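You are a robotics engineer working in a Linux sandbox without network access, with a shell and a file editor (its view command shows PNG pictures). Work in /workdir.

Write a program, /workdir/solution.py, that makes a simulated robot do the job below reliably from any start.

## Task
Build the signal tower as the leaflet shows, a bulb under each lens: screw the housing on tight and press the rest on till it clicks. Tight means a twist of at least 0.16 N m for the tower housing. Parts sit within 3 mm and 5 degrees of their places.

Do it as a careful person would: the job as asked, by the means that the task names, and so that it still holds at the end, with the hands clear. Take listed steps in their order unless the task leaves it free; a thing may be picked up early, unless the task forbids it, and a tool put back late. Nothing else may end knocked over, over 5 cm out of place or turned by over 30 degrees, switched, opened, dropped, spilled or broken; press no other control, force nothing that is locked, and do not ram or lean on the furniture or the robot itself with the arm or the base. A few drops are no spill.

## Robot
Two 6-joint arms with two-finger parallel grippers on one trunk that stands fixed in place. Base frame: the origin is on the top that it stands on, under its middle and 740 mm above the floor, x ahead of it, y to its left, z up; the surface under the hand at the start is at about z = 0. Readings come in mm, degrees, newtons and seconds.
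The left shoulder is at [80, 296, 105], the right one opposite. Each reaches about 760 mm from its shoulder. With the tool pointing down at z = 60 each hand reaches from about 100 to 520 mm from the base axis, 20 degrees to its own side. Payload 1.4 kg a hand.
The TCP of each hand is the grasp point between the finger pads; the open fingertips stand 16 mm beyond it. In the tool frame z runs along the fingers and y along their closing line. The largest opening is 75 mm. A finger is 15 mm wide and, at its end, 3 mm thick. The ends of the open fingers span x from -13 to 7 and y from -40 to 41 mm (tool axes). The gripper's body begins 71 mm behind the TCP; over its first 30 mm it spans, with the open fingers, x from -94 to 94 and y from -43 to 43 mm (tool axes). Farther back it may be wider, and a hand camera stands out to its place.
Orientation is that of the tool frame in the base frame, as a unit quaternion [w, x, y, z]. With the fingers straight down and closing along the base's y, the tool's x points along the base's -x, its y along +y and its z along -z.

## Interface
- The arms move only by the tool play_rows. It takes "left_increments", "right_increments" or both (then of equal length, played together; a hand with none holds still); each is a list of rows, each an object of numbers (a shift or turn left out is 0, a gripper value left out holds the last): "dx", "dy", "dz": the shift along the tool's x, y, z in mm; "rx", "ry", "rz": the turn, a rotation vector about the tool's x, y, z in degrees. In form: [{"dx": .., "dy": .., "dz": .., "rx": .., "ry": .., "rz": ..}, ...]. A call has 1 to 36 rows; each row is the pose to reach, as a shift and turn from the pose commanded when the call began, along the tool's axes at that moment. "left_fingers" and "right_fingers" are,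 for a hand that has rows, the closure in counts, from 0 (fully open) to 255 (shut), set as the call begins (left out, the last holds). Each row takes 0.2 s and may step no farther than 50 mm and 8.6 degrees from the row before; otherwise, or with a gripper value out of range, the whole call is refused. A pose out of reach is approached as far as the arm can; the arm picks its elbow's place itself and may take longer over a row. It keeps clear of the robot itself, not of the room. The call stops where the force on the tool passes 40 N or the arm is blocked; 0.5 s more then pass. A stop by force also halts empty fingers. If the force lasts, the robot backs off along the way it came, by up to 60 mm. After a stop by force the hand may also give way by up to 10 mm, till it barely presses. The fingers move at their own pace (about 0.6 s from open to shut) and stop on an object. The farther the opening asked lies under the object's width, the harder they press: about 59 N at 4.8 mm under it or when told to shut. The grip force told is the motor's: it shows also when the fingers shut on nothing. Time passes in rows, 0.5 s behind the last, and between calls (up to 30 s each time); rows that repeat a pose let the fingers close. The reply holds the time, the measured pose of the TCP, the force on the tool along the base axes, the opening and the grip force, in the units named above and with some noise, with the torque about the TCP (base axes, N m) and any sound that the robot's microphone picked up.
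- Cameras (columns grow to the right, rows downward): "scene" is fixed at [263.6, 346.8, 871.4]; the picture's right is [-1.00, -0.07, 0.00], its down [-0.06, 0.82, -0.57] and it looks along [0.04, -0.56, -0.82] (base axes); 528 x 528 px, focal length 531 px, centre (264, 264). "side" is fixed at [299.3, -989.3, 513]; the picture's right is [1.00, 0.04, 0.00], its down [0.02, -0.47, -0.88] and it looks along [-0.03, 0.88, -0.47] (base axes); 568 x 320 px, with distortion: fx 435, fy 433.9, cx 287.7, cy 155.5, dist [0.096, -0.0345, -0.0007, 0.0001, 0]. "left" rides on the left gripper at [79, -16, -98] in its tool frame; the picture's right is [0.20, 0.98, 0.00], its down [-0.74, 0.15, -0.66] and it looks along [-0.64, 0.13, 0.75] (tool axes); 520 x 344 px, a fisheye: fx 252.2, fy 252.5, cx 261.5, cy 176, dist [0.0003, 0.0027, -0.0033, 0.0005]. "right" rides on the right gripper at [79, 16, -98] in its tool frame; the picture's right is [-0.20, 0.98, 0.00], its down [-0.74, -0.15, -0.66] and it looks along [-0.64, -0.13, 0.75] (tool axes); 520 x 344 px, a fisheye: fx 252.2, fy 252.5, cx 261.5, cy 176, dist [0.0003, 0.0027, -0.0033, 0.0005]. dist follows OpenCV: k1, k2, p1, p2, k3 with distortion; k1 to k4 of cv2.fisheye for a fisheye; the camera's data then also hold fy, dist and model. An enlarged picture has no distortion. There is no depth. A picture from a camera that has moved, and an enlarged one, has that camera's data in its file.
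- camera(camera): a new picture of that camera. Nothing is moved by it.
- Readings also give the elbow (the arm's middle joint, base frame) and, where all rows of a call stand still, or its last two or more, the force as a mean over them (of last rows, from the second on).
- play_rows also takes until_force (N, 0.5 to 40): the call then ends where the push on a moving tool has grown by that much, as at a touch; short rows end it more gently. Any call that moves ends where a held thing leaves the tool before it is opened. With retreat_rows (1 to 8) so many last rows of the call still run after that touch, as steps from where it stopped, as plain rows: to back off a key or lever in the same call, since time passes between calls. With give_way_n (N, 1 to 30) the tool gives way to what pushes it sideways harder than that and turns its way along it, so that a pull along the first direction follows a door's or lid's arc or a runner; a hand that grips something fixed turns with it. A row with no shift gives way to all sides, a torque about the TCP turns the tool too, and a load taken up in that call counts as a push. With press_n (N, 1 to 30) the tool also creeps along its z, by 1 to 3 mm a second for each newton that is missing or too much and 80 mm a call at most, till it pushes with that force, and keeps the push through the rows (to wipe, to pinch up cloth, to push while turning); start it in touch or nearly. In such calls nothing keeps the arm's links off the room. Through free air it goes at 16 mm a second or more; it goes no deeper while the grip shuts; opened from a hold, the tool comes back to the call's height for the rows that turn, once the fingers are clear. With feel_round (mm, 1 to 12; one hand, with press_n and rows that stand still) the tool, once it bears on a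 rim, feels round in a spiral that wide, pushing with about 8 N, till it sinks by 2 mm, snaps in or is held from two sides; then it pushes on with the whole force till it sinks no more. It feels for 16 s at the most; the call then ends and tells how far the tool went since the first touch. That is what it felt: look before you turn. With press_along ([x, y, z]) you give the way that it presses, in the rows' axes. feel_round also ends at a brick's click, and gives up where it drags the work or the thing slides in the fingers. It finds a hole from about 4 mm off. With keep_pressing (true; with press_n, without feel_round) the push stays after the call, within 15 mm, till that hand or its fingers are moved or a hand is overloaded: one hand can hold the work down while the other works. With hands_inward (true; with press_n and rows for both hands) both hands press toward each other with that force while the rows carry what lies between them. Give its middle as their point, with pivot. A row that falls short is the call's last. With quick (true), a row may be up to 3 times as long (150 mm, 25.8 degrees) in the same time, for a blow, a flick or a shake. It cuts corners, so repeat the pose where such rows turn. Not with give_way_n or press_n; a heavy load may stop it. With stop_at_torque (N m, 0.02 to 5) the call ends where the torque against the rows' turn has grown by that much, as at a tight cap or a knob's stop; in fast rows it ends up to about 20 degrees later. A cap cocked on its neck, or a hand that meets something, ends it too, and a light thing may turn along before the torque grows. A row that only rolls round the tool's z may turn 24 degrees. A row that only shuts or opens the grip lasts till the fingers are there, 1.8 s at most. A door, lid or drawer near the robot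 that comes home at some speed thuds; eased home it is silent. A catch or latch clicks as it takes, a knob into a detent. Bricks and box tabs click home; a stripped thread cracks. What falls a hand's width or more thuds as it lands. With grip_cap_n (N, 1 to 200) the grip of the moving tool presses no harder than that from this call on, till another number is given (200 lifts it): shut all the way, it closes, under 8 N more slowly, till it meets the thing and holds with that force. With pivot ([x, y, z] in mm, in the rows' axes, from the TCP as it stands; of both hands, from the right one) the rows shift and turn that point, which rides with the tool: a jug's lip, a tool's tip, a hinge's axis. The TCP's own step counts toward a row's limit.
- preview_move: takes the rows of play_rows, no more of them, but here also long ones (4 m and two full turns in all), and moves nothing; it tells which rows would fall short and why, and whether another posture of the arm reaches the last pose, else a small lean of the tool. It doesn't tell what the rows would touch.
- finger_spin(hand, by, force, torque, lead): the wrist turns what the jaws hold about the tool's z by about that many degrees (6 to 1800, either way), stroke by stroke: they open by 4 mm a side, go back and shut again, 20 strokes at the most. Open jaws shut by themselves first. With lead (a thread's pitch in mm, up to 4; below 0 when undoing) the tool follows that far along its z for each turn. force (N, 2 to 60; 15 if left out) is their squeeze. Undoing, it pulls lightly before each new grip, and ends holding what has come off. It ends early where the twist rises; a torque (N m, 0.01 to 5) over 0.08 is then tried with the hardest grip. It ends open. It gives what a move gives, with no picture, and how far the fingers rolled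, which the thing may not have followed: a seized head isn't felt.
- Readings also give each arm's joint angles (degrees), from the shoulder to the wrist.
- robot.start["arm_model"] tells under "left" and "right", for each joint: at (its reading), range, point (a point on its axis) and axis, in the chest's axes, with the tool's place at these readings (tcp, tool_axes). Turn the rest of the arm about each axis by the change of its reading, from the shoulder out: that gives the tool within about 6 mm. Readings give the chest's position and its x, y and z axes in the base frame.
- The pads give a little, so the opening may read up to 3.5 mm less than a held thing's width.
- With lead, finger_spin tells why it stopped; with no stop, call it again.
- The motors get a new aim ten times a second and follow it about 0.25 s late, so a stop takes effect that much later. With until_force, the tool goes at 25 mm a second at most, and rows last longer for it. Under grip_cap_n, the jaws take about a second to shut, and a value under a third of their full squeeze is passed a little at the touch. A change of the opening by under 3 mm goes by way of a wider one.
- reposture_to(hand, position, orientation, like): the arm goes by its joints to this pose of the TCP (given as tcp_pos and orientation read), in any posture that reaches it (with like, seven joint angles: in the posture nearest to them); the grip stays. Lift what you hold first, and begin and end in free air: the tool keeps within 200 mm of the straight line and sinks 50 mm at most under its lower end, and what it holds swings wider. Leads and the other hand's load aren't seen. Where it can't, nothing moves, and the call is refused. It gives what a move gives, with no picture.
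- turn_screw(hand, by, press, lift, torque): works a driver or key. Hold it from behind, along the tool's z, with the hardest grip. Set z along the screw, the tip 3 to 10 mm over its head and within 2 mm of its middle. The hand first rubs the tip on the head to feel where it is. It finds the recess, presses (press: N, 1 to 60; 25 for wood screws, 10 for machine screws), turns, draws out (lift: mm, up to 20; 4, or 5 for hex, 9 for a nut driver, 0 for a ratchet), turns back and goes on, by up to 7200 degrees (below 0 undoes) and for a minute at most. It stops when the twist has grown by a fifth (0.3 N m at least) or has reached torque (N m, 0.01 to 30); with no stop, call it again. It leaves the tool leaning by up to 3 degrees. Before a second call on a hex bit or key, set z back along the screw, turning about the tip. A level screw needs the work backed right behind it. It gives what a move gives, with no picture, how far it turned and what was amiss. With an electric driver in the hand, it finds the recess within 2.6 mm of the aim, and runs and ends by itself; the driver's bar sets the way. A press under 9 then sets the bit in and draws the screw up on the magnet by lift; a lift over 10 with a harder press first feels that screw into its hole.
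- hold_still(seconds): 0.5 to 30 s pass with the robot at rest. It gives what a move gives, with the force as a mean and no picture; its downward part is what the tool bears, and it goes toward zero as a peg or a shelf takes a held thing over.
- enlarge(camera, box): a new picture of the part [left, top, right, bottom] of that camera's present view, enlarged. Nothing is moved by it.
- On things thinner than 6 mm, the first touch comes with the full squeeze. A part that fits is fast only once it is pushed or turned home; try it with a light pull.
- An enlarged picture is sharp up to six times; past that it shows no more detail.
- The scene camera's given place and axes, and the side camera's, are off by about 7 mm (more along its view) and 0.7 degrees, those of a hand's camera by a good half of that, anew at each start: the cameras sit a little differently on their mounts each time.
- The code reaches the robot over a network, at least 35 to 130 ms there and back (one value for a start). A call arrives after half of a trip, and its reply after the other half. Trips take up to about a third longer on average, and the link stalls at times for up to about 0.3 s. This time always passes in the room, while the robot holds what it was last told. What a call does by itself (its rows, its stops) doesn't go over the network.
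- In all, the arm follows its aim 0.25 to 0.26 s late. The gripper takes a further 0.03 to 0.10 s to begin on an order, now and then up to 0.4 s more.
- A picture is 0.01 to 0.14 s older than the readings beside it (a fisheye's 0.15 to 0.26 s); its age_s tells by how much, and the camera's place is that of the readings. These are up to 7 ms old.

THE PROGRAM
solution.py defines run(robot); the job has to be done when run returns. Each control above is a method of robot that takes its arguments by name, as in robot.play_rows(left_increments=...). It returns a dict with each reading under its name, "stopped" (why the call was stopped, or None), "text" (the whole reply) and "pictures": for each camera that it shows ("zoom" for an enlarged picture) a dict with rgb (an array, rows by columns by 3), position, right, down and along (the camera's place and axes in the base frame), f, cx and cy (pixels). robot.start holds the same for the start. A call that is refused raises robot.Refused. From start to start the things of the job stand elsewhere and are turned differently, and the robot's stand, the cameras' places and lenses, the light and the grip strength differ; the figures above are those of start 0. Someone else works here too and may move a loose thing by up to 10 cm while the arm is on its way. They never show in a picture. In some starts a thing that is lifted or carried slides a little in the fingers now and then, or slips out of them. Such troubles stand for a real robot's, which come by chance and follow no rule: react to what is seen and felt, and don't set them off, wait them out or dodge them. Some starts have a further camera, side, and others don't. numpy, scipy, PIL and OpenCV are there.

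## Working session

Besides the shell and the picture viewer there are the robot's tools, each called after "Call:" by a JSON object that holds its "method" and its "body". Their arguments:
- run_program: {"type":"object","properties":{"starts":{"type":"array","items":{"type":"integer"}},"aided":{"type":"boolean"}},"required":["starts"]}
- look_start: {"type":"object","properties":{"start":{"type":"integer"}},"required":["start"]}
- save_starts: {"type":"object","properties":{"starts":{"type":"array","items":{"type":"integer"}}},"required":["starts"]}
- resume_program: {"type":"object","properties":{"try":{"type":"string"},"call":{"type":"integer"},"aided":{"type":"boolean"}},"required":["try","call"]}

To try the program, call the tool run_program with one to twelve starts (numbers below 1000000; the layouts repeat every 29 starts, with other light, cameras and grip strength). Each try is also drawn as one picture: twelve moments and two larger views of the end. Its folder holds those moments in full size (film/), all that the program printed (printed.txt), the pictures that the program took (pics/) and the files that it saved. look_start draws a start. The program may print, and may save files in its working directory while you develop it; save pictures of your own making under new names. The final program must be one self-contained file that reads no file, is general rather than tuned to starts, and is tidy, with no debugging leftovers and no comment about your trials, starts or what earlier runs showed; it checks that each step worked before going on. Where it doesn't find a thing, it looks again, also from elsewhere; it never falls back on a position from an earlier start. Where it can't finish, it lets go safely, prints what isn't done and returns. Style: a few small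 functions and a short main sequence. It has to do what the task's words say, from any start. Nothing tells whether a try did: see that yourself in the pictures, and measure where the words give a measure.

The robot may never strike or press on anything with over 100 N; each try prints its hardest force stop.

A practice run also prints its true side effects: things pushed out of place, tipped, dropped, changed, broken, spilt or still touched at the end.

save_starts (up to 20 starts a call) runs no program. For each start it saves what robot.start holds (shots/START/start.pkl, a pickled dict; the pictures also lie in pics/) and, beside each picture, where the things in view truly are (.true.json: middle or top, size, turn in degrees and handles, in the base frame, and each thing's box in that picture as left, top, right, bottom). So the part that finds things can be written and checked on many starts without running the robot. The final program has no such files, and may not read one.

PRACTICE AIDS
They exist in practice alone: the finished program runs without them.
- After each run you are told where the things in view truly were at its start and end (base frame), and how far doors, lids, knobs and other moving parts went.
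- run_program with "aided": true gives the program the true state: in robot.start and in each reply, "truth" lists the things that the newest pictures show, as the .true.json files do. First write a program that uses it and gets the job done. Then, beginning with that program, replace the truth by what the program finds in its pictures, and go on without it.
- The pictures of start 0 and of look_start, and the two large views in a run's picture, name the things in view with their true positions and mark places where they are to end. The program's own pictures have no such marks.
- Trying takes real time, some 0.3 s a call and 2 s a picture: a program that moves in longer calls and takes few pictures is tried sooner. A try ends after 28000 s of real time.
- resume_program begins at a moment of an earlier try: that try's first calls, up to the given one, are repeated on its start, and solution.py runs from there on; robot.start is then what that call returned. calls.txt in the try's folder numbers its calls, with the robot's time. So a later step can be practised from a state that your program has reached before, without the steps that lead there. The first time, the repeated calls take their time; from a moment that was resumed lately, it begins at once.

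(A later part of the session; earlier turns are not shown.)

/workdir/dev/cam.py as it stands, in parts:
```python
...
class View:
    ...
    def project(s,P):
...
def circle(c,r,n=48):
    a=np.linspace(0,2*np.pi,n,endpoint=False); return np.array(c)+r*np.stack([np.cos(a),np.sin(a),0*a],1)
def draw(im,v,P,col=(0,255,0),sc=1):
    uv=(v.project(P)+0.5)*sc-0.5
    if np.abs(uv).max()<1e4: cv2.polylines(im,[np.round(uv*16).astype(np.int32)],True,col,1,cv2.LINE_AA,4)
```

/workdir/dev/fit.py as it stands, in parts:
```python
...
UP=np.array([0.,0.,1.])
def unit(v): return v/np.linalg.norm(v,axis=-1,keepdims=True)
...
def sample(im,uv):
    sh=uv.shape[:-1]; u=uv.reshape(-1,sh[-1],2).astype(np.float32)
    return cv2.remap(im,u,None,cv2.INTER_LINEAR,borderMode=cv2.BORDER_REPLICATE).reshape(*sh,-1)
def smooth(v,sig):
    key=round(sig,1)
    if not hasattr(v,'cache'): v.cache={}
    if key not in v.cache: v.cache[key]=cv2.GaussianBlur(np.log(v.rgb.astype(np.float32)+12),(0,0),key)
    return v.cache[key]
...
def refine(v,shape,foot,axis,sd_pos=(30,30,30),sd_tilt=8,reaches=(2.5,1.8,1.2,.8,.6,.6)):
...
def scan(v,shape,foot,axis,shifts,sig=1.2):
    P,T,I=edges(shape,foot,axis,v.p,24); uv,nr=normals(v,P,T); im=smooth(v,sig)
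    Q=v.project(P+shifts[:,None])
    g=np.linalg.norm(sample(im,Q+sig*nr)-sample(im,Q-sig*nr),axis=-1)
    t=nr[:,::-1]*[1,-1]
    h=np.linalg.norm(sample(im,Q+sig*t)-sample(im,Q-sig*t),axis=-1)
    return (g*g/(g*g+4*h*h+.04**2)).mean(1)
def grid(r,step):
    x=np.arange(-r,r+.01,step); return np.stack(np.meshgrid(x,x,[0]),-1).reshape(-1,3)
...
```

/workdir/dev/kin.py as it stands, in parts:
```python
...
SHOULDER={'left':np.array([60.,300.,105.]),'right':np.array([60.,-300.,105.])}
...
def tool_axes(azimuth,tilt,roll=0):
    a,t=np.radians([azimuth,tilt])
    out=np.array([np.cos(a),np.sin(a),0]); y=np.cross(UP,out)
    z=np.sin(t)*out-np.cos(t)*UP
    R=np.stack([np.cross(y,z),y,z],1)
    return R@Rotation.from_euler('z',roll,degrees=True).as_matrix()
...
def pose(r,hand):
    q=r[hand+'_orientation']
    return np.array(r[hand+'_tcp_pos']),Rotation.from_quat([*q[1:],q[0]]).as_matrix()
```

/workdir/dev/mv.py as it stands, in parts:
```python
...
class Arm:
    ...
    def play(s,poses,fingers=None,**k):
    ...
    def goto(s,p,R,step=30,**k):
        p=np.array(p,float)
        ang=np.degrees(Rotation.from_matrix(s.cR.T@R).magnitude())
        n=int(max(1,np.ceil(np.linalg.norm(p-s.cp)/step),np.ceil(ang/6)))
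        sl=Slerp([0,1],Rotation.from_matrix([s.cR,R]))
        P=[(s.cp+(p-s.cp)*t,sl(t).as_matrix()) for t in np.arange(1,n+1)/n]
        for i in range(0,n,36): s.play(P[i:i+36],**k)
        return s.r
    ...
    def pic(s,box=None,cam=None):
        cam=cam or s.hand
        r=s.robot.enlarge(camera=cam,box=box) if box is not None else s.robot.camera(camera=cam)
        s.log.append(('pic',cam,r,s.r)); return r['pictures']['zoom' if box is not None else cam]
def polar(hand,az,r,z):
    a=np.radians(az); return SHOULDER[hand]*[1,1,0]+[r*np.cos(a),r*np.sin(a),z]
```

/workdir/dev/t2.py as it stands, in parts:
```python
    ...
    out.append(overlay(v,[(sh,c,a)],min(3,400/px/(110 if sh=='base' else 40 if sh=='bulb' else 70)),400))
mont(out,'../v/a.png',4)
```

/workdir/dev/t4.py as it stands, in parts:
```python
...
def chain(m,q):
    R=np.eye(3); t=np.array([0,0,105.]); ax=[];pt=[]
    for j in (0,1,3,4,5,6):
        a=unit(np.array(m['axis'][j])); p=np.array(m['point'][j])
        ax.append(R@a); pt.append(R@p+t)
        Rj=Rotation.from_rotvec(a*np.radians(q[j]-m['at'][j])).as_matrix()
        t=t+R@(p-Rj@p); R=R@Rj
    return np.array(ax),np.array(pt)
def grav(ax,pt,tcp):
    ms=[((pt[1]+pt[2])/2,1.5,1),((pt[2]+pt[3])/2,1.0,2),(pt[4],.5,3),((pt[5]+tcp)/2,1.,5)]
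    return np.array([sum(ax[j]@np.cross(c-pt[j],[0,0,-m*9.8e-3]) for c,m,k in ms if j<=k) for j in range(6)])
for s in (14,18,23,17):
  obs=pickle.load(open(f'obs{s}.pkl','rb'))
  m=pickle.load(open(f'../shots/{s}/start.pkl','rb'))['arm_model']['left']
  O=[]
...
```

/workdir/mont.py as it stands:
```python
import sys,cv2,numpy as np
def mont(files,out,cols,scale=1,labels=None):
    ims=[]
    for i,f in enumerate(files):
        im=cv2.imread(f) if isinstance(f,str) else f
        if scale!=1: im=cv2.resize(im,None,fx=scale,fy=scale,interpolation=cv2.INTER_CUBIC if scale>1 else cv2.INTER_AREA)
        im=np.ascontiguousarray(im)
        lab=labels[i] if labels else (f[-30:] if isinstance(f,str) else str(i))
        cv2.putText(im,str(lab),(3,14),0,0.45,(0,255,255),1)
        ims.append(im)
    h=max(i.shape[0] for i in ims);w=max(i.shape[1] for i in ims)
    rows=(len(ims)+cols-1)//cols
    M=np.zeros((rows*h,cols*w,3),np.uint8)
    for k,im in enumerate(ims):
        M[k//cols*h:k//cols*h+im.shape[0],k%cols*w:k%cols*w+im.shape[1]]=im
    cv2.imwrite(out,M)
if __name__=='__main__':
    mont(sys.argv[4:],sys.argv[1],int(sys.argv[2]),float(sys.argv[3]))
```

```bash
cd /workdir/dev; cat > t5.py <<'E'
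import pickle,sys,copy
from fit import *
from kin import pose
from scipy.optimize import least_squares
np.set_printoptions(precision=1,suppress=True,linewidth=170)
NAME={'tower housing':'lens','lens':'lens','led bulb':'bulb','buzzer':'buzzer','tower cap':'cap'}
def moved(v,x,p):
    w=copy.copy(v); E=Rotation.from_rotvec(x[3:],degrees=True).as_matrix(); w.p=p+E@(v.p-p)+x[:3]; w.R=E@v.R; return w
for s in map(int,sys.argv[1:]):
  obs=pickle.load(open(f'obs{s}.pkl','rb'))
  L=pickle.load(open(f'../runs/006_start{s}/log.pkl','rb'))
  T=[(NAME[t['name']],np.array([*t['centre'][:2],0.])) for t in L[0][1]['truth'] if t['name']!='leaflet']
  Z=[View(e[2]['pictures']['zoom']) for e in L if e[0]=='pic' and 'zoom' in e[2]['pictures']]
  out=[]
  for (v,r,ob),z in zip(obs,Z):
    p,R=pose(r,'left'); smooth(v,1.0); smooth(v,1.2); smooth(z,1.0); smooth(z,1.2)
    best=None
    for x0 in [np.zeros(6)]+[np.r_[0,0,0,np.random.randn(3)*5] for _ in range(6)]:
      f=lambda x:np.r_[np.ravel([moved(v,x,p).project(c+[0,0,20])-uv for sh,c,uv,q in ob]),x[:3]/8,x[3:]/6]
      for fs in (8,3): o=least_squares(f,x0,loss='cauchy',f_scale=fs); x0=o.x
      if best is None or o.cost<best.cost: best=o
    x=best.x
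    for rad in (14,5):
      M=[]
      for u in (v,z):
        w=moved(u,x,p)
        for sh,c in T:
            uv=w.project(c+[0,0,20])
            if not(15<uv[0]<505 and 15<uv[1]<w.rgb.shape[0]-50) or np.linalg.norm(c-w.p)>450: continue
            D=grid(rad,1); S=scan(w,sh,c,UP,D)
            if S.max()<.5: continue
            c2,a,q,sd=refine(w,sh,c+D[S.argmax()],UP,sd_pos=(10,10,10),sd_tilt=.5)
            if q>.25: M.append((c+[0,0,20],(c2+[0,0,20]-w.p)@w.R))
      def f(x):
        w=moved(v,x,p); o=[]
        for c,m in M:
            Q=(c-w.p)@w.R; e=Q-m; u=unit(m); o+=list((e-u*(e@u)*.85)/.5)
        return np.r_[o,x[:3]/15,x[3:]/8]
      o=least_squares(f,x,loss='cauchy',f_scale=1.5); x=o.x
    sd=np.sqrt(np.diag(np.linalg.inv(o.jac.T@o.jac)))
    az=np.radians(-r['left_joint angles'][0]); F=np.array([[np.cos(az),np.sin(az),0],[-np.sin(az),np.cos(az),0],[0,0,1]])
    print(s,np.array(r['left_joint angles'])[[0,1,3,4,5,6]],len(M),'d',F@x[:3],'rot',F@x[3:],'sd %.1f %.1f'%(sd[:3].max(),sd[3:].max()),'res %.1f'%np.median(np.abs(o.fun)))
    out.append((r,v,x,sd,M))
  pickle.dump(out,open(f'pose{s}.pkl','wb'))
E
python3 t5.py 14 18 > o1.txt & python3 t5.py 23 17 > o2.txt; wait; cat o1.txt; head -18 o2.txt
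```

```text
14 [-20.    6.6  94.   78.9  90.   -0.1] 7 d [2.1 6.1 0.2] rot [ 1.6 -1.7 -2.1] sd 1.9 0.8 res 0.5
14 [10.1  6.7 94.1 78.9 89.8 -0.2] 14 d [-0.3 -0.3 -1. ] rot [ 2.  -2.9 -2.1] sd 0.5 0.2 res 0.4
14 [40.3  7.  93.8 79.1 90.  -0.1] 9 d [ 2.4 -5.9 -1.9] rot [ 2.4 -3.  -2.2] sd 1.0 0.4 res 0.3
14 [ 39.9  -6.2 106.9  79.   90.   -0.3] 10 d [ 2.9 -5.8 -1.9] rot [ 2.7 -2.9 -1.8] sd 0.9 0.3 res 0.4
14 [ 48.5  -9.  109.6  79.1  90.1 -41.1] 7 d [ 4.3 -6.  -0.8] rot [ 2.6 -3.3 -1.8] sd 1.2 0.5 res 0.3
14 [  2.   -9.  109.5  79.2  90.2  41.4] 10 d [-0.9  1.6 -0.8] rot [ 1.6 -2.5 -2.1] sd 0.7 0.2 res 0.3
14 [10.  22.6 83.1 74.3 90.1  0.4] 9 d [-0.2 -0.6 -1.5] rot [ 2.3 -3.  -1.7] sd 0.9 0.3 res 0.4
14 [10.2 46.  45.6 88.2 90.1  0.4] 8 d [-0.3 -2.2 -1.9] rot [ 2.7 -2.9 -1.9] sd 1.1 0.3 res 0.3
14 [-10.3  45.8  46.4  87.3  90.1   0. ] 7 d [-1.5  0.6 -2.3] rot [ 2.4 -3.4 -1.7] sd 0.7 0.3 res 0.4
14 [-10.2  22.2  84.1  53.5  89.9  -0.2] 9 d [-1.5  0.3  2.2] rot [ 2.8 -3.1 -0.9] sd 0.7 0.2 res 0.5
14 [-10.2  53.8  32.1  74.2  89.9  -0.2] 8 d [-4.3 -2.7  2.6] rot [ 3.8 -3.1 -0.2] sd 1.3 0.4 res 0.4
14 [-10.2  43.6  52.8  48.9  89.9  -0.3] 5 d [-3.5 -2.6  5.7] rot [ 3.9 -2.9  0.3] sd 1.7 0.7 res 0.4
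14 [10.1  6.6 96.8 56.  90.  -0.1] 10 d [-0.1 -3.6  1.2] rot [ 3.1 -2.8 -1.3] sd 1.3 0.3 res 0.6
14 [20.5 -0.6 79.1 79.4 90.2  0.1] 5 d [-2.5 -2.1  4.1] rot [ 2.2 -2.9 -1.2] sd 5.8 1.5 res 0.3
14 [20.4 -2.8 94.4 78.3 90.4  0.2] 9 d [ 0.1 -2.2  1.7] rot [ 2.2 -2.8 -1.7] sd 0.9 0.2 res 0.3
14 [ 20.4   5.5 104.6  69.6  90.2   0.4] 9 d [ 0.5 -2.1 -1.2] rot [ 2.3 -3.  -2. ] sd 0.5 0.2 res 0.4
14 [ 40.7   6.4 106.3  67.1  90.    0.5] 9 d [ 2.3 -5.2 -1.8] rot [ 2.5 -2.9 -2. ] sd 0.7 0.3 res 0.3
14 [ 9.9  5.5 95.6 78.6 90.2  0. ] 13 d [-0.2  0.3 -1. ] rot [ 2.  -2.9 -1.9] sd 0.5 0.2 res 0.3
18 [-19.9   6.6  94.2  78.7  89.7   0.1] 9 d [ -6.6 -11.   10.1] rot [-0.7  3.9 -0.1] sd 1.9 0.8 res 0.7
18 [ 9.6  6.8 93.7 79.1 89.6  0.1] 14 d [-5.   0.2  8.9] rot [-0.6  4.1 -0.1] sd 0.7 0.3 res 0.5
18 [39.7  6.8 93.9 79.2 89.7  0.2] 13 d [-11.2  10.    7.7] rot [-0.4  3.9 -0.2] sd 0.7 0.2 res 0.4
18 [ 39.7  -5.8 106.4  79.6  89.7   0.1] 15 d [-10.5   8.7   7.6] rot [-0.2  4.2 -0.3] sd 0.6 0.2 res 0.6
18 [ 48.2  -8.8 109.2  79.5  89.9 -41.4] 10 d [-12.5  16.3   6.1] rot [-0.4  4.3 -0.1] sd 1.1 0.3 res 0.4
18 [  1.6  -8.7 109.   79.7  90.1  41.1] 11 d [-3.7 -7.1  7.2] rot [-0.4  3.4 -0.4] sd 1.0 0.3 res 0.6
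18 [ 9.9 22.5 82.8 74.  90.   0.2] 9 d [-4.   1.8  8.4] rot [-0.8  4.7  0.3] sd 1.3 0.6 res 0.5
18 [10.1 45.8 46.2 81.6 90.   0.1] 9 d [-7.4  2.7  4.6] rot [-0.7  3.4 -0.1] sd 0.8 0.5 res 0.8
18 [-10.3  45.7  46.   81.5  90.1  -0.4] 3 d [-12.4  -8.4   0.4] rot [-1.1  0.7  0.9] sd 7.3 5.2 res 0.1
18 [-10.5  22.2  83.8  54.   89.8  -0.5] 0 d [-0. -0.  0.] rot [ 0.  0. -0.] sd 15.0 8.0 res 0.0
18 [-10.3  54.1  30.9  74.4  89.8  -0.4] 2 d [-19.9  -4.5  -3.6] rot [-0.6 22.4 -2.5] sd 18.0 13.0 res 0.4
18 [-10.4  43.5  52.4  49.5  89.7  -0.4] 4 d [-12.1  -6.2  -6.7] rot [-1.4  5.2 -1. ] sd 11.9 8.1 res 0.5
18 [ 9.9  6.1 97.1 56.3 89.9 -0.1] 9 d [-9.6  0.5 -0.5] rot [-0.5  4.5 -0.5] sd 0.8 0.2 res 0.6
18 [20.1 -0.8 78.7 79.7 89.9  0.2] 7 d [2.3 8.8 1.7] rot [-1.7  7.4 -0.2] sd 3.8 0.9 res 0.6
18 [20.4 -2.8 94.3 78.7 90.   0.4] 14 d [-9.6  4.   4.3] rot [-0.6  4.3 -0.2] sd 0.7 0.2 res 0.5
18 [ 20.1   5.5 104.6  69.8  89.8   0.3] 12 d [-7.3  3.5  8.7] rot [-0.6  4.  -0.3] sd 0.5 0.2 res 0.4
18 [ 40.6   6.1 106.1  67.7  90.    0.8] 10 d [-11.8  10.7   7.6] rot [-0.5  3.9 -0.3] sd 0.6 0.3 res 0.4
18 [10.   5.3 95.8 78.5 90.1 -0.4] 14 d [-5.1  0.   9.1] rot [-0.5  4.1 -0.2] sd 0.6 0.2 res 0.5
23 [-20.1   7.   94.2  78.6  89.8  -0.6] 9 d [-1.1  2.3  1.3] rot [1.3 0.2 1.1] sd 1.0 0.3 res 0.5
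23 [10.   7.3 93.3 79.3 89.7 -0.1] 12 d [-1.1  2.4  0.4] rot [ 1.8 -0.1  1.3] sd 0.8 0.2 res 0.3
23 [39.7  6.3 94.2 79.3 89.9 -0.3] 8 d [-2.2  3.  -1.4] rot [2.1 0.2 1.3] sd 0.7 0.2 res 0.3
23 [ 39.7  -6.4 106.9  79.2  89.9  -0.4] 9 d [-2.5  2.5 -1.8] rot [ 2.3 -0.1  1.4] sd 0.8 0.3 res 0.4
23 [ 48.2  -8.8 109.2  79.4  89.8 -41.4] 10 d [-2.   4.8 -1.4] rot [ 1.9 -0.4  1.4] sd 0.8 0.4 res 0.4
23 [  1.8  -8.9 109.4  79.5  90.2  41.5] 9 d [-2.3  1.6 -1.5] rot [1.8 0.  1.3] sd 1.0 0.3 res 0.5
23 [ 9.9 22.5 82.9 74.5 89.9  0. ] 12 d [-1.9  3.6  0.8] rot [1.8 0.1 1.4] sd 0.4 0.2 res 0.3
23 [ 9.7 46.2 45.5 88.  89.9 -0.2] 4 d [-0.5  3.   0.8] rot [1.  0.3 0.7] sd 6.9 4.9 res 0.1
23 [-10.1  45.3  47.3  86.9  90.2  -0.3] 10 d [-0.3  1.4 -0.1] rot [ 1.5 -0.1  1.4] sd 1.1 0.3 res 0.3
23 [-10.4  22.1  84.1  54.   89.8  -0.3] 10 d [-2.2  0.2 -1. ] rot [0.9 0.2 1.7] sd 1.1 0.3 res 0.3
23 [-10.2  52.   34.4  73.   89.9  -0.3] 7 d [-0.5 -0.2 -1.9] rot [ 1.5 -0.1  2.2] sd 1.1 0.5 res 0.2
23 [-10.2  43.   53.   49.3  89.8  -0.4] 4 d [-0.7 -0.2 -3.2] rot [0.9 0.3 2.4] sd 6.8 4.6 res 0.2
23 [10.4  6.2 97.2 56.2 90.2  0.1] 10 d [-3.   2.5 -0.9] rot [1.1 0.1 1.7] sd 0.6 0.2 res 0.4
23 [20.3 -1.3 79.8 79.3 90.1  0.1] 8 d [-2.6  3.  -1.3] rot [1.  0.2 1.6] sd 1.6 0.3 res 0.3
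23 [20.5 -2.9 93.9 78.8 90.1  0.3] 10 d [-2.2  3.1 -0.5] rot [1.6 0.1 1.6] sd 1.2 0.3 res 0.4
23 [ 20.4   4.9 104.7  70.   90.    0.2] 11 d [-2.3  3.   0.2] rot [1.9 0.1 1.1] sd 0.5 0.2 res 0.3
23 [ 40.6   5.5 106.9  67.7  90.    0.6] 8 d [-3.   4.  -1.2] rot [ 2.  -0.   1.2] sd 0.7 0.3 res 0.3
23 [ 9.9  4.2 97.1 78.1 90.1  0. ] 10 d [-1.6  2.9  0.1] rot [ 1.9 -0.1  1.3] sd 0.9 0.2 res 0.3
```

```bash
cd /workdir/dev; cat > t6.py <<'E'
import pickle,sys,copy
from fit import *
from kin import pose
from scipy.optimize import least_squares
np.set_printoptions(precision=1,suppress=True,linewidth=170)
exec(open('t4.py').read().split('for s in (14')[0].split('linewidth=170)')[1])
for s in (14,18,23,17):
  obs=pickle.load(open(f'pose{s}.pkl','rb'))
  m=pickle.load(open(f'../shots/{s}/start.pkl','rb'))['arm_model']['left']
  O=[]
  for r,v,x,sd,M in obs:
    if len(M)<5: continue
    q=np.array(r['left_joint angles']); ax,pt=chain(m,q); p,R=pose(r,'left'); O.append((v,ax,pt,grav(ax,pt,p),p,R,np.radians(q[[0,1,3,4,5,6]]-[10,15,85,70,90,0]),np.array([a for a,b in M]),np.array([b for a,b in M])))
  g0=np.mean([o[3] for o in O],0)
  def true(x,o):
    v,ax,pt,g,p,R,q=o[:7]; dq=np.radians(x[:6]+x[12:18]*(g-g0)+x[18:24]*q+x[24:30]*q*q)
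    E=np.eye(3); t=np.zeros(3)
    for a,c,Rj in zip(ax,pt,Rotation.from_rotvec(ax*dq[:,None]).as_matrix()):
        t=t+E@(c-Rj@c); E=E@Rj
    return E@(v.p+R@x[6:9])+t,E@v.R@Rotation.from_rotvec(x[9:12],degrees=True).as_matrix(),E@p+t-p,E
  def res(x,sd):
    out=[]
    for o in O:
        cp,cR=true(x,o)[:2]; e=(o[7]-cp)@cR-o[8]; u=unit(o[8]); out.append(((e-u*(e*u).sum(1,keepdims=True)*.85)/.5).ravel())
    return np.r_[np.concatenate(out),x/sd]
  for nm,ks in (('off',(0,0,0)),('sag',(.5,0,0)),('lin',(0,4,0)),('lin+sag',(.3,4,0)),('quad',(.3,4,3))):
    sd=np.r_[[4]*6,[2.5]*3,[.3]*3,np.repeat(ks,6)+1e-4]
    x=np.zeros(30)
    for fs in (10,1.5): x=least_squares(res,x,args=(sd,),loss='cauchy',f_scale=fs,x_scale=sd).x
    e=np.linalg.norm(res(x,sd)[:-30].reshape(-1,3),axis=1)*.5
    print(s,nm,'res',np.percentile(e,[50,80]).round(2).tolist(),*(('dq',x[:6],'cam',x[6:12],'\n      sag',x[12:18].round(2).tolist(),'lin',x[18:24],'quad',x[24:]) if ks[1] and ks[0] else ()))
E
time python3 t6.py
```

```text
14 off res [1.99, 3.34]
14 sag res [1.88, 3.47]
14 lin res [1.41, 1.97]
14 lin+sag res [1.28, 1.86] dq [ 0.7 -1.6  1.5 -1.8  0.6 -2.4] cam [ 3.  -6.   3.5 -1.1  1.9  0.1] 
      sag [-0.0, -0.0, -0.08, -0.3, -0.09, 0.0] lin [ 1.2 -0.3 -1.2 -1.1 16.3 -0.4] quad [ 0. -0.  0. -0. -0.  0.]
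14 quad res [1.27, 1.7] dq [ 0.7 -2.2  2.7 -2.9  0.7 -2.5] cam [ 0.7 -5.9  1.2 -0.5  1.9  0.1] 
      sag [0.0, -0.16, 0.59, -0.26, 0.04, 0.01] lin [ 1.3  1.9 -1.   0.2  7.8 -0.6] quad [ 0.2 -2.6  0.9 -1.6 -0.   0.5]
18 off res [4.31, 7.43]
18 sag res [2.85, 7.9]
18 lin res [1.77, 4.41]
18 lin+sag res [1.63, 3.56] dq [-0.4  5.  -3.   2.3  0.5 -2. ] cam [  8.9  -2.9 -16.7   0.3  -0.2  -1.7] 
      sag [-0.0, -0.45, 0.4, 0.72, -0.01, -0.0] lin [-3.3  1.3  1.2  2.  -1.4  1.5] quad [ 0.  0.  0. -0.  0. -0.]
18 quad res [1.49, 3.12] dq [-0.3  3.5 -4.7  5.3  1.1  0.6] cam [ 7.2  2.1 -5.2 -0.1 -2.3 -0.2] 
      sag [-0.0, 0.14, 0.16, 0.72, -5.01, -0.0] lin [-3.4 -3.6  1.  -0.  -0.7  1.5] quad [ 0.5  3.6 -0.6 -7.5  0.  -1.1]
23 off res [1.26, 1.62]
23 sag res [1.11, 1.68]
23 lin res [1.12, 1.57]
23 lin+sag res [0.99, 1.46] dq [ 0.4  0.   0.1 -0.1  1.6  1.6] cam [ 1.7  1.4 -0.5  0.   0.1  0.1] 
      sag [0.0, -0.01, 0.06, 0.49, -0.06, 0.0] lin [-0.4  0.4  0.5  0.4 14.7  0.1] quad [ 0.  0.  0. -0. -0. -0.]
23 quad res [0.96, 1.43] dq [ 0.4 -0.5  0.2 -0.2  1.6  1.6] cam [ 1.8  1.5 -1.2  0.1  0.1 -0. ] 
      sag [-0.0, 0.41, -0.44, 0.47, -0.04, 0.0] lin [-0.4 -3.2  0.4 -0.2 15.3  0.1] quad [ 0.2  1.9 -0.5  0.6 -0.  -0.1]
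17 off res [1.26, 1.8]
17 sag res [1.18, 1.68]
17 lin res [1.18, 1.64]
17 lin+sag res [1.17, 1.58] dq [ 0.5 -0.8  0.8 -0.8  1.7  2. ] cam [-1.3 -2.1  4.2  0.2  0.4  0.3] 
      sag [-0.0, 0.04, 0.04, 0.28, -0.03, 0.01] lin [ 0.2  0.1 -0.1 -0.  18.1 -0.3] quad [ 0. -0.  0.  0. -0.  0.]
17 quad res [1.13, 1.55] dq [ 0.5 -0.8  1.  -1.2  1.6  2. ] cam [-1.3 -1.9  2.6  0.3  0.5  0.3] 
      sag [-0.0, 0.02, 0.09, 0.32, -0.04, 0.01] lin [ 0.2  0.3 -0.1  0.3 17.8 -0.4] quad [ 0.2 -0.4  0.2 -0.1 -0.   0.4]
real	0m20.255s
user	0m39.246s
sys	0m0.320s
```

```bash
cd /workdir/dev; sed -i 's/E=np.eye(3); t=np.zeros(3)/E=Rotation.from_rotvec([*x[33:35],0],degrees=True).as_matrix(); t=x[30:33]+pt[0]-E@pt[0]/; s/np.repeat(ks,6)+1e-4\]/np.repeat(ks[:3],6)+1e-4,[15]*3,[ks[3]+1e-4]*2]/; s/np.zeros(30)/np.zeros(35)/; s/\[:-30\]/[:-35]/' t6.py
sed -i "s/for nm,ks in .*/for nm,ks in (('off',(0,0,0,0)),('sag',(.5,0,0,0)),('tilt',(.5,0,0,2)),('lin+sag',(.3,3,0,0))):/; s/,\*(('dq'.*/,'dq',x[:6],'cam',x[6:12],'base',x[30:],*(('\\\\n      sag',x[12:18].round(2).tolist(),'lin',x[18:24]) if ks[0] and not ks[3] else ()))/" t6.py; python3 t6.py
```

```text
14 off res [1.0, 1.5] dq [ 0.6  0.  -0.3 -2.5  1.7 -1.4] cam [ 2.6 -1.4 -1.7 -0.2  0.2  0.3] base [-10.2  -1.2  -2.8   0.   -0. ]
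14 sag res [0.96, 1.46] dq [ 0.6  0.  -0.1 -2.5  1.8 -1.4] cam [ 2.5 -1.4  0.3 -0.3  0.2  0.2] base [-10.3  -1.3   0.1   0.   -0. ] 
      sag [0.0, 0.0, -0.11, 0.28, -0.39, 0.01] lin [ 0.  0. -0.  0.  0. -0.]
14 tilt res [0.93, 1.39] dq [ 0.6  1.2 -0.4 -2.6  1.7 -1.5] cam [ 2.5 -0.9  0.8 -0.3  0.1  0.1] base [-11.1  -1.3   0.7  -0.1  -0.9]
14 lin+sag res [1.0, 1.46] dq [ 0.6 -0.4  0.4 -2.7  1.7 -1.4] cam [ 2.3 -1.5  1.3 -0.3  0.3  0.3] base [-9.1 -1.3  1.2  0.  -0. ] 
      sag [-0.0, -0.07, 0.01, 0.16, -0.2, 0.01] lin [ 0.2  0.5 -0.3 -0.2  5.4 -0.1]
18 off res [1.1, 1.57] dq [-0.4 -0.1  0.1  4.7 -1.2 -0.4] cam [  8.6  -4.3 -14.6  -0.6   0.2   0.3] base [ 22.    1.9 -11.7   0.   -0. ]
18 sag res [1.1, 1.59] dq [-0.4 -0.5  0.5  4.4 -1.1 -0.5] cam [ 7.8 -4.3 -3.5 -0.4  0.2  0.3] base [22.2  1.8 -0.1  0.  -0. ] 
      sag [0.0, 0.04, -0.03, 0.81, -0.11, 0.01] lin [ 0.  0.  0. -0.  0.  0.]
18 tilt res [1.02, 1.39] dq [-0.5  0.5  0.3  4.4 -1.2 -0.6] cam [ 8.  -3.1 -1.5 -0.4  0.   0.1] base [21.1  1.1  2.1  0.3 -0.8]
18 lin+sag res [1.09, 1.51] dq [-0.4 -0.5 -0.7  6.  -1.  -0.5] cam [ 8.1 -4.4 -0.6 -0.5  0.1  0.2] base [24.   1.2 -3.9  0.  -0. ] 
      sag [0.0, -0.21, -0.02, 0.65, 0.04, 0.0] lin [ 0.4  2.1  0.  -1.1  3.5  0. ]
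23 off res [0.96, 1.34] dq [ 0.4 -0.2  0.6 -0.1  1.   1.4] cam [ 2.4 -0.4 -4.5 -0.4  0.6  0.2] base [ 3.2  1.7 -3.7  0.  -0. ]
23 sag res [0.94, 1.3] dq [ 0.4 -0.7  1.  -0.2  1.   1.3] cam [ 1.4 -0.5  0.6 -0.3  0.7  0.2] base [ 3.4  1.5  0.9  0.  -0. ] 
      sag [-0.0, 0.04, 0.03, 0.38, -0.14, 0.01] lin [ 0. -0.  0. -0.  0.  0.]
23 tilt res [0.86, 1.2] dq [ 0.3  0.3  0.9 -0.2  0.9  1.3] cam [ 1.3  0.3  1.5 -0.2  0.6  0.2] base [ 2.7  0.8  2.2  0.1 -0.8]
23 lin+sag res [0.91, 1.27] dq [ 0.4 -0.8  0.8  0.2  1.   1.4] cam [ 1.9 -0.2  0.1 -0.3  0.6  0.2] base [ 4.6  1.3 -1.   0.  -0. ] 
      sag [0.0, 0.05, -0.04, 0.28, -0.03, 0.0] lin [ 0.2  0.   0.  -0.2 16.3 -0. ]
17 off res [1.15, 1.64] dq [ 0.5 -0.1 -0.  -0.5  1.9  2. ] cam [-0.  -0.9  0.   0.1  0.1  0.1] base [-1.5 -1.  -4.3 -0.  -0. ]
17 sag res [1.14, 1.6] dq [ 0.4 -0.3  0.3 -0.6  1.9  2. ] cam [-0.8 -1.2  5.   0.   0.1  0.1] base [-1.5 -1.1  1.2 -0.  -0. ] 
      sag [-0.0, 0.02, -0.02, 0.36, -0.98, 0.02] lin [ 0.  0.  0. -0.  0. -0.]
17 tilt res [1.01, 1.68] dq [ 0.4  1.1  0.  -0.8  2.   1.9] cam [-0.2 -1.1  4.5  0.1  0.   0. ] base [-2.8 -1.   1.7 -0.2 -0.9]
17 lin+sag res [1.1, 1.55] dq [ 0.5 -0.6 -0.2  0.1  1.9  2.1] cam [-0.6 -1.1  1.3  0.1  0.1  0.1] base [-0.1 -1.5 -6.1 -0.  -0. ] 
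      sag [0.0, 0.08, -0.15, 0.16, -0.0, 0.01] lin [ 0.2 -0.1  0.2 -0.2 20.2 -0.3]
```

```bash
cd /workdir; cat > solution.py <<'E'
import sys; sys.path.insert(0,'/workdir/dev')
from mv import *
from cam import *
def run(robot):
    log=[('start',robot.start)]
    A=Arm(robot,'left',log)
    v=View(robot.start['pictures']['side'])
    for az,roll,f in [(75,0,0),(45,-60,0),(45,-100,0),(45,-100,255)]:
        A.goto(polar('left',az,260,130),tool_axes(az,0,roll),fingers=f)
        A.play([(A.cp,A.cR)]*3)
        u,w=v.project(A.p+[0,0,110]); 
        A.pic([u-120,max(0,w-85),u+120,w+85],'side')
    for f in (0,60,120,190,255):
        A.play([(A.cp,A.cR)]*5,fingers=f)
        A.pic([160,70,360,270]); A.pic()
    pickle.dump(log,open('log.pkl','wb'))
E
```

```text
(no output)
```

Call:
{"method": "run_program", "body": {"starts": [23]}}

```text
start 23: the program ran to its end; ended at 24 s after 27 calls; force stops 0; side effects: none; picture: runs/008_start23/film.png
truly, at the start (base frame, mm): tower housing middle [306.0, 73.0, 21.0], turned 30.0 degrees; led bulb middle [361.0, 292.0, 13.0], turned -139.0 degrees; lens middle [421.0, 166.0, 21.0], turned 0.0 degrees; led bulb middle [564.0, 301.0, 13.0], turned -156.0 degrees; lens middle [501.0, 239.0, 21.0], turned 64.0 degrees; led bulb middle [712.0, 419.0, 13.0], turned 80.0 degrees; lens middle [123.0, 72.0, 21.0], turned 127.0 degrees; led bulb middle [656.0, 372.0, 13.0], turned -171.0 degrees; lens middle [490.0, 558.0, 21.0], turned -64.0 degrees; buzzer middle [202.0, 212.0, 16.0], turned 178.0 degrees; tower cap middle [344.0, 408.0, 10.0], turned -51.0 degrees; leaflet middle [573.0, 31.0, 133.0], turned -146.0 degrees
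truly, at the end (base frame, mm): tower housing middle [306.0, 73.0, 21.0], turned 30.0 degrees; led bulb middle [361.0, 292.0, 13.0], turned -139.0 degrees; lens middle [421.0, 166.0, 21.0], turned 0.0 degrees; led bulb middle [564.0, 301.0, 13.0], turned -156.0 degrees; lens middle [501.0, 239.0, 21.0], turned 64.0 degrees; led bulb middle [712.0, 419.0, 13.0], turned 80.0 degrees; lens middle [123.0, 72.0, 21.0], turned 127.0 degrees; led bulb middle [656.0, 372.0, 13.0], turned -171.0 degrees; lens middle [490.0, 558.0, 21.0], turned -64.0 degrees; buzzer middle [202.0, 212.0, 16.0], turned 178.0 degrees; tower cap middle [344.0, 408.0, 10.0], turned -51.0 degrees; leaflet middle [573.0, 31.0, 133.0], turned -146.0 degrees
```

```bash
cd /workdir/dev; cat > t7.py <<'E'
import pickle,sys,glob
sys.path.insert(0,'..')
from mont import mont
from fit import *
from kin import pose
d=sorted(glob.glob('../runs/*_start23'))[-1]; print(d)
L=[e for e in pickle.load(open(d+'/log.pkl','rb')) if e[0]=='pic']
out=[]
for e in L[:4]:
    v=View(e[2]['pictures']['zoom']); p,R=pose(e[3],'left'); look=R.T@unit(p-v.p); print(look.round(2))
    k=0 if abs(look[0])<abs(look[1]) else 1
    a=np.arange(-160,160,.8); z=np.arange(-300,40,.8)
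    P=np.zeros((len(z),len(a),3)); P[...,k]=a; P[...,2]=z[:,None]
    im=sample(v.rgb.astype(np.float32),v.project(p+P@R.T)); im=(255*(im/255)**.55).astype(np.uint8)[...,::-1].copy()
    for t in range(-150,151,50): x=int((t+160)/.8); im[::4,x]=(0,255,255); cv2.putText(im,'xy'[k]+str(t),(x-15,420),0,.35,(0,0,255))
    for t in range(-250,1,50): y=int((t+300)/.8); im[y,::4]=(0,255,255); cv2.putText(im,str(t),(0,y),0,.35,(0,0,255))
    out.append(im)
mont(out,'../v/a.png',4)
E
python3 t7.py
```

```text
../runs/008_start23
[0.85 0.48 0.23]
[0.58 0.78 0.24]
[-0.05  0.97  0.24]
[-0.05  0.97  0.24]
```

View /workdir/v/a.png

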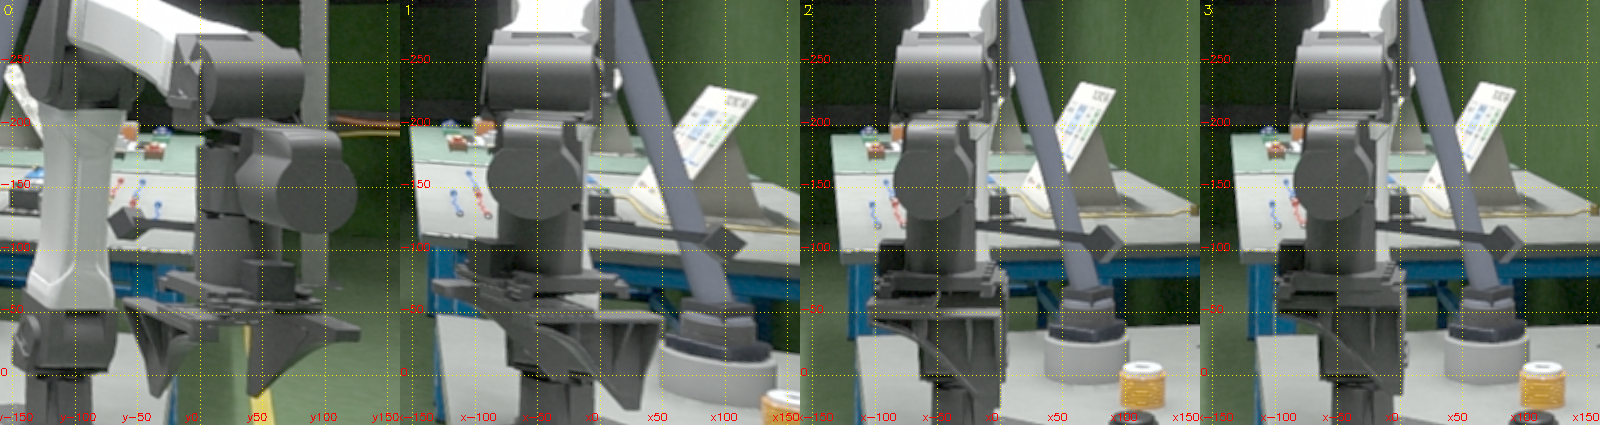

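```bash
cd /workdir/dev; cat > t8.py <<'E'
import pickle,sys,glob,json
sys.path.insert(0,'..')
from mont import mont
from fit import *
from kin import pose,SHOULDER
np.set_printoptions(precision=3,suppress=True,linewidth=170)
M={'left':[],'right':[]}; ims=[]; dm=[]
for s in [*range(36),37,38,39]:
    r=pickle.load(open(f'../shots/{s}/start.pkl','rb'))
    for h in M:
        p,R=pose(r,h); v=View(r['pictures'][h]); M[h].append(np.r_[R.T@(v.p-p),Rotation.from_matrix(R.T@v.R).as_rotvec(degrees=True)])
    t=[t for t in json.load(open(f'../shots/{s}/pics/000_scene.true.json'))['things'] if t['name']=='leaflet'][0]
    a=np.radians(t['yaw']); X=np.array([np.cos(a),np.sin(a),0]); Y=np.cross(UP,X); c=np.array([*t['centre'][:2],0])
    d=[np.linalg.norm(np.maximum(np.abs([(S-c)@X,(S-c)@Y])-[210,96.5],0)) for S in SHOULDER.values()]
    if s<29: dm.append(np.round(d).astype(int).tolist())
    v=View(r['pictures']['scene'])
    u,w=np.meshgrid(np.arange(-230,230,2.),np.arange(320,-20,-2.))
    P=c+u[...,None]*X+(-96.5+w[...,None]*np.sin(np.radians(27)))*Y+w[...,None]*np.cos(np.radians(27))*UP
    ims.append(sample(v.rgb,v.project(P))[...,::-1].astype(np.uint8))
for h in M: print(h,np.mean(M[h],0),np.std(M[h],0))
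print(dm)
mont(ims[:35],'../v/a.png',7)
E
python3 t8.py
```

```text
left [ 78.815 -16.287 -97.831 -34.359 -27.975  74.706] [0.478 0.546 0.176 0.079 0.062 0.057]
right [ 78.458  16.256 -98.322 -29.485 -36.266  96.789] [0.428 0.404 0.167 0.068 0.061 0.066]
[[364, 455], [469, 414], [448, 442], [481, 374], [375, 485], [283, 533], [422, 495], [459, 363], [465, 437], [417, 167], [439, 540], [418, 388], [460, 447], [464, 301], [454, 409], [474, 404], [456, 337], [478, 402], [441, 395], [445, 299], [462, 427], [477, 305], [460, 430], [418, 400], [448, 336], [449, 321], [468, 433], [484, 438], [393, 381]]
```

View /workdir/v/a.png

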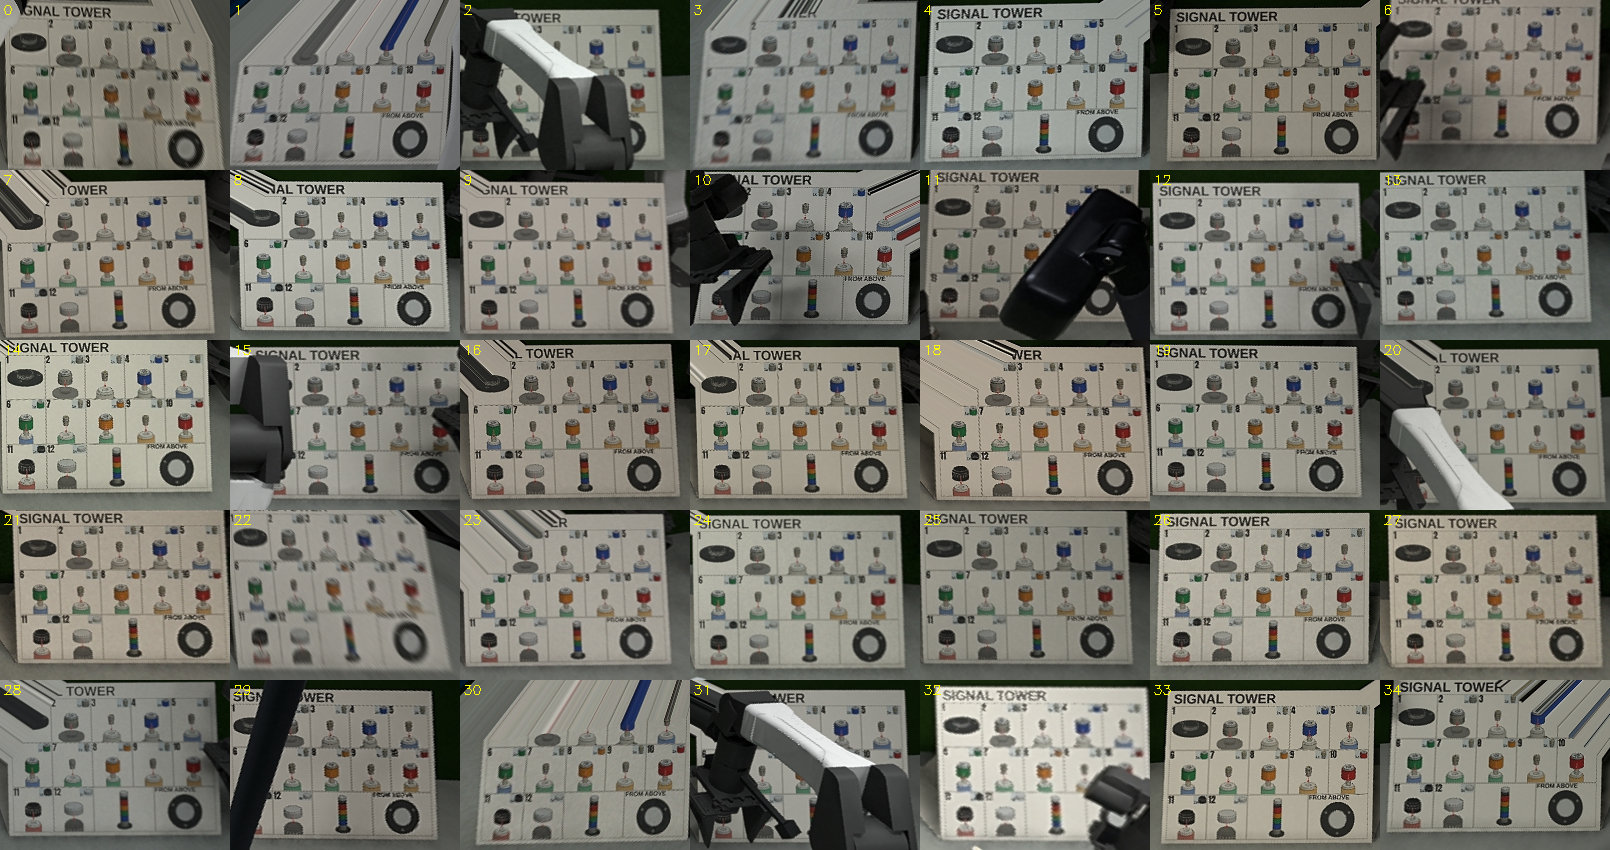

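```bash
cd /workdir/dev; cat > t9.py <<'E'
import pickle,sys,glob,json
sys.path.insert(0,'..')
from mont import mont
from fit import *
s=26
r=pickle.load(open(f'../shots/{s}/start.pkl','rb'))
t=[t for t in json.load(open(f'../shots/{s}/pics/000_scene.true.json'))['things'] if t['name']=='leaflet'][0]
a=np.radians(t['yaw']); X=np.array([np.cos(a),np.sin(a),0]); Y=np.cross(UP,X); c=np.array([*t['centre'][:2],0])
v=View(r['pictures']['scene'])
u,w=np.meshgrid(np.arange(-230,230,.5),np.arange(320,-20,-.5))
P=c+u[...,None]*X+(-96.5+w[...,None]*np.sin(np.radians(27)))*Y+w[...,None]*np.cos(np.radians(27))*UP
im=sample(v.rgb,v.project(P))
m=(cv2.GaussianBlur(im,(0,0),2).mean(2)>135).astype(np.uint8)
cs=max(cv2.findContours(m,cv2.RETR_EXTERNAL,cv2.CHAIN_APPROX_SIMPLE)[0],key=cv2.contourArea)
q=cv2.approxPolyDP(cv2.convexHull(cs),25,True)[:,0].astype(np.float32); print(q)
q=q[np.argsort(np.arctan2(*(q-q.mean(0)).T[::-1]))]
H=cv2.getPerspectiveTransform(q,np.float32([[0,0],[840,0],[840,594],[0,594]]))
im=cv2.warpPerspective(im,H,(840,594))[...,::-1].copy()
for x in range(-200,201,50): im[::6,(x+210)*2]=(255,0,255); cv2.putText(im,str(x),((x+210)*2,590),0,.4,(255,0,255))
for y in range(50,297,50): im[(297-y)*2,::6]=(255,0,255); cv2.putText(im,str(y),(0,(297-y)*2),0,.4,(255,0,255))
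ims=[im]
for s in (6,12):
    r=pickle.load(open(f'../shots/{s}/start.pkl','rb')); v=View(r['pictures']['scene']); im=v.rgb[...,::-1].copy()
    for z in range(0,700,100): draw(im,v,circle([0,0,z],45 if z==0 else 20))
    for y in (300,-300): draw(im,v,circle([60,y,0],45))
    ims.append(im[:,:400] if s==6 else im[:,128:])
cv2.imwrite('../v/a.png',np.hstack([np.pad(i,((0,594-i.shape[0]),(0,0),(0,0))) for i in ims]))
E
python3 t9.py
```

```text
[[873.  14.]
 [867. 610.]
 [ 28. 617.]
 [ 41.  16.]]
```

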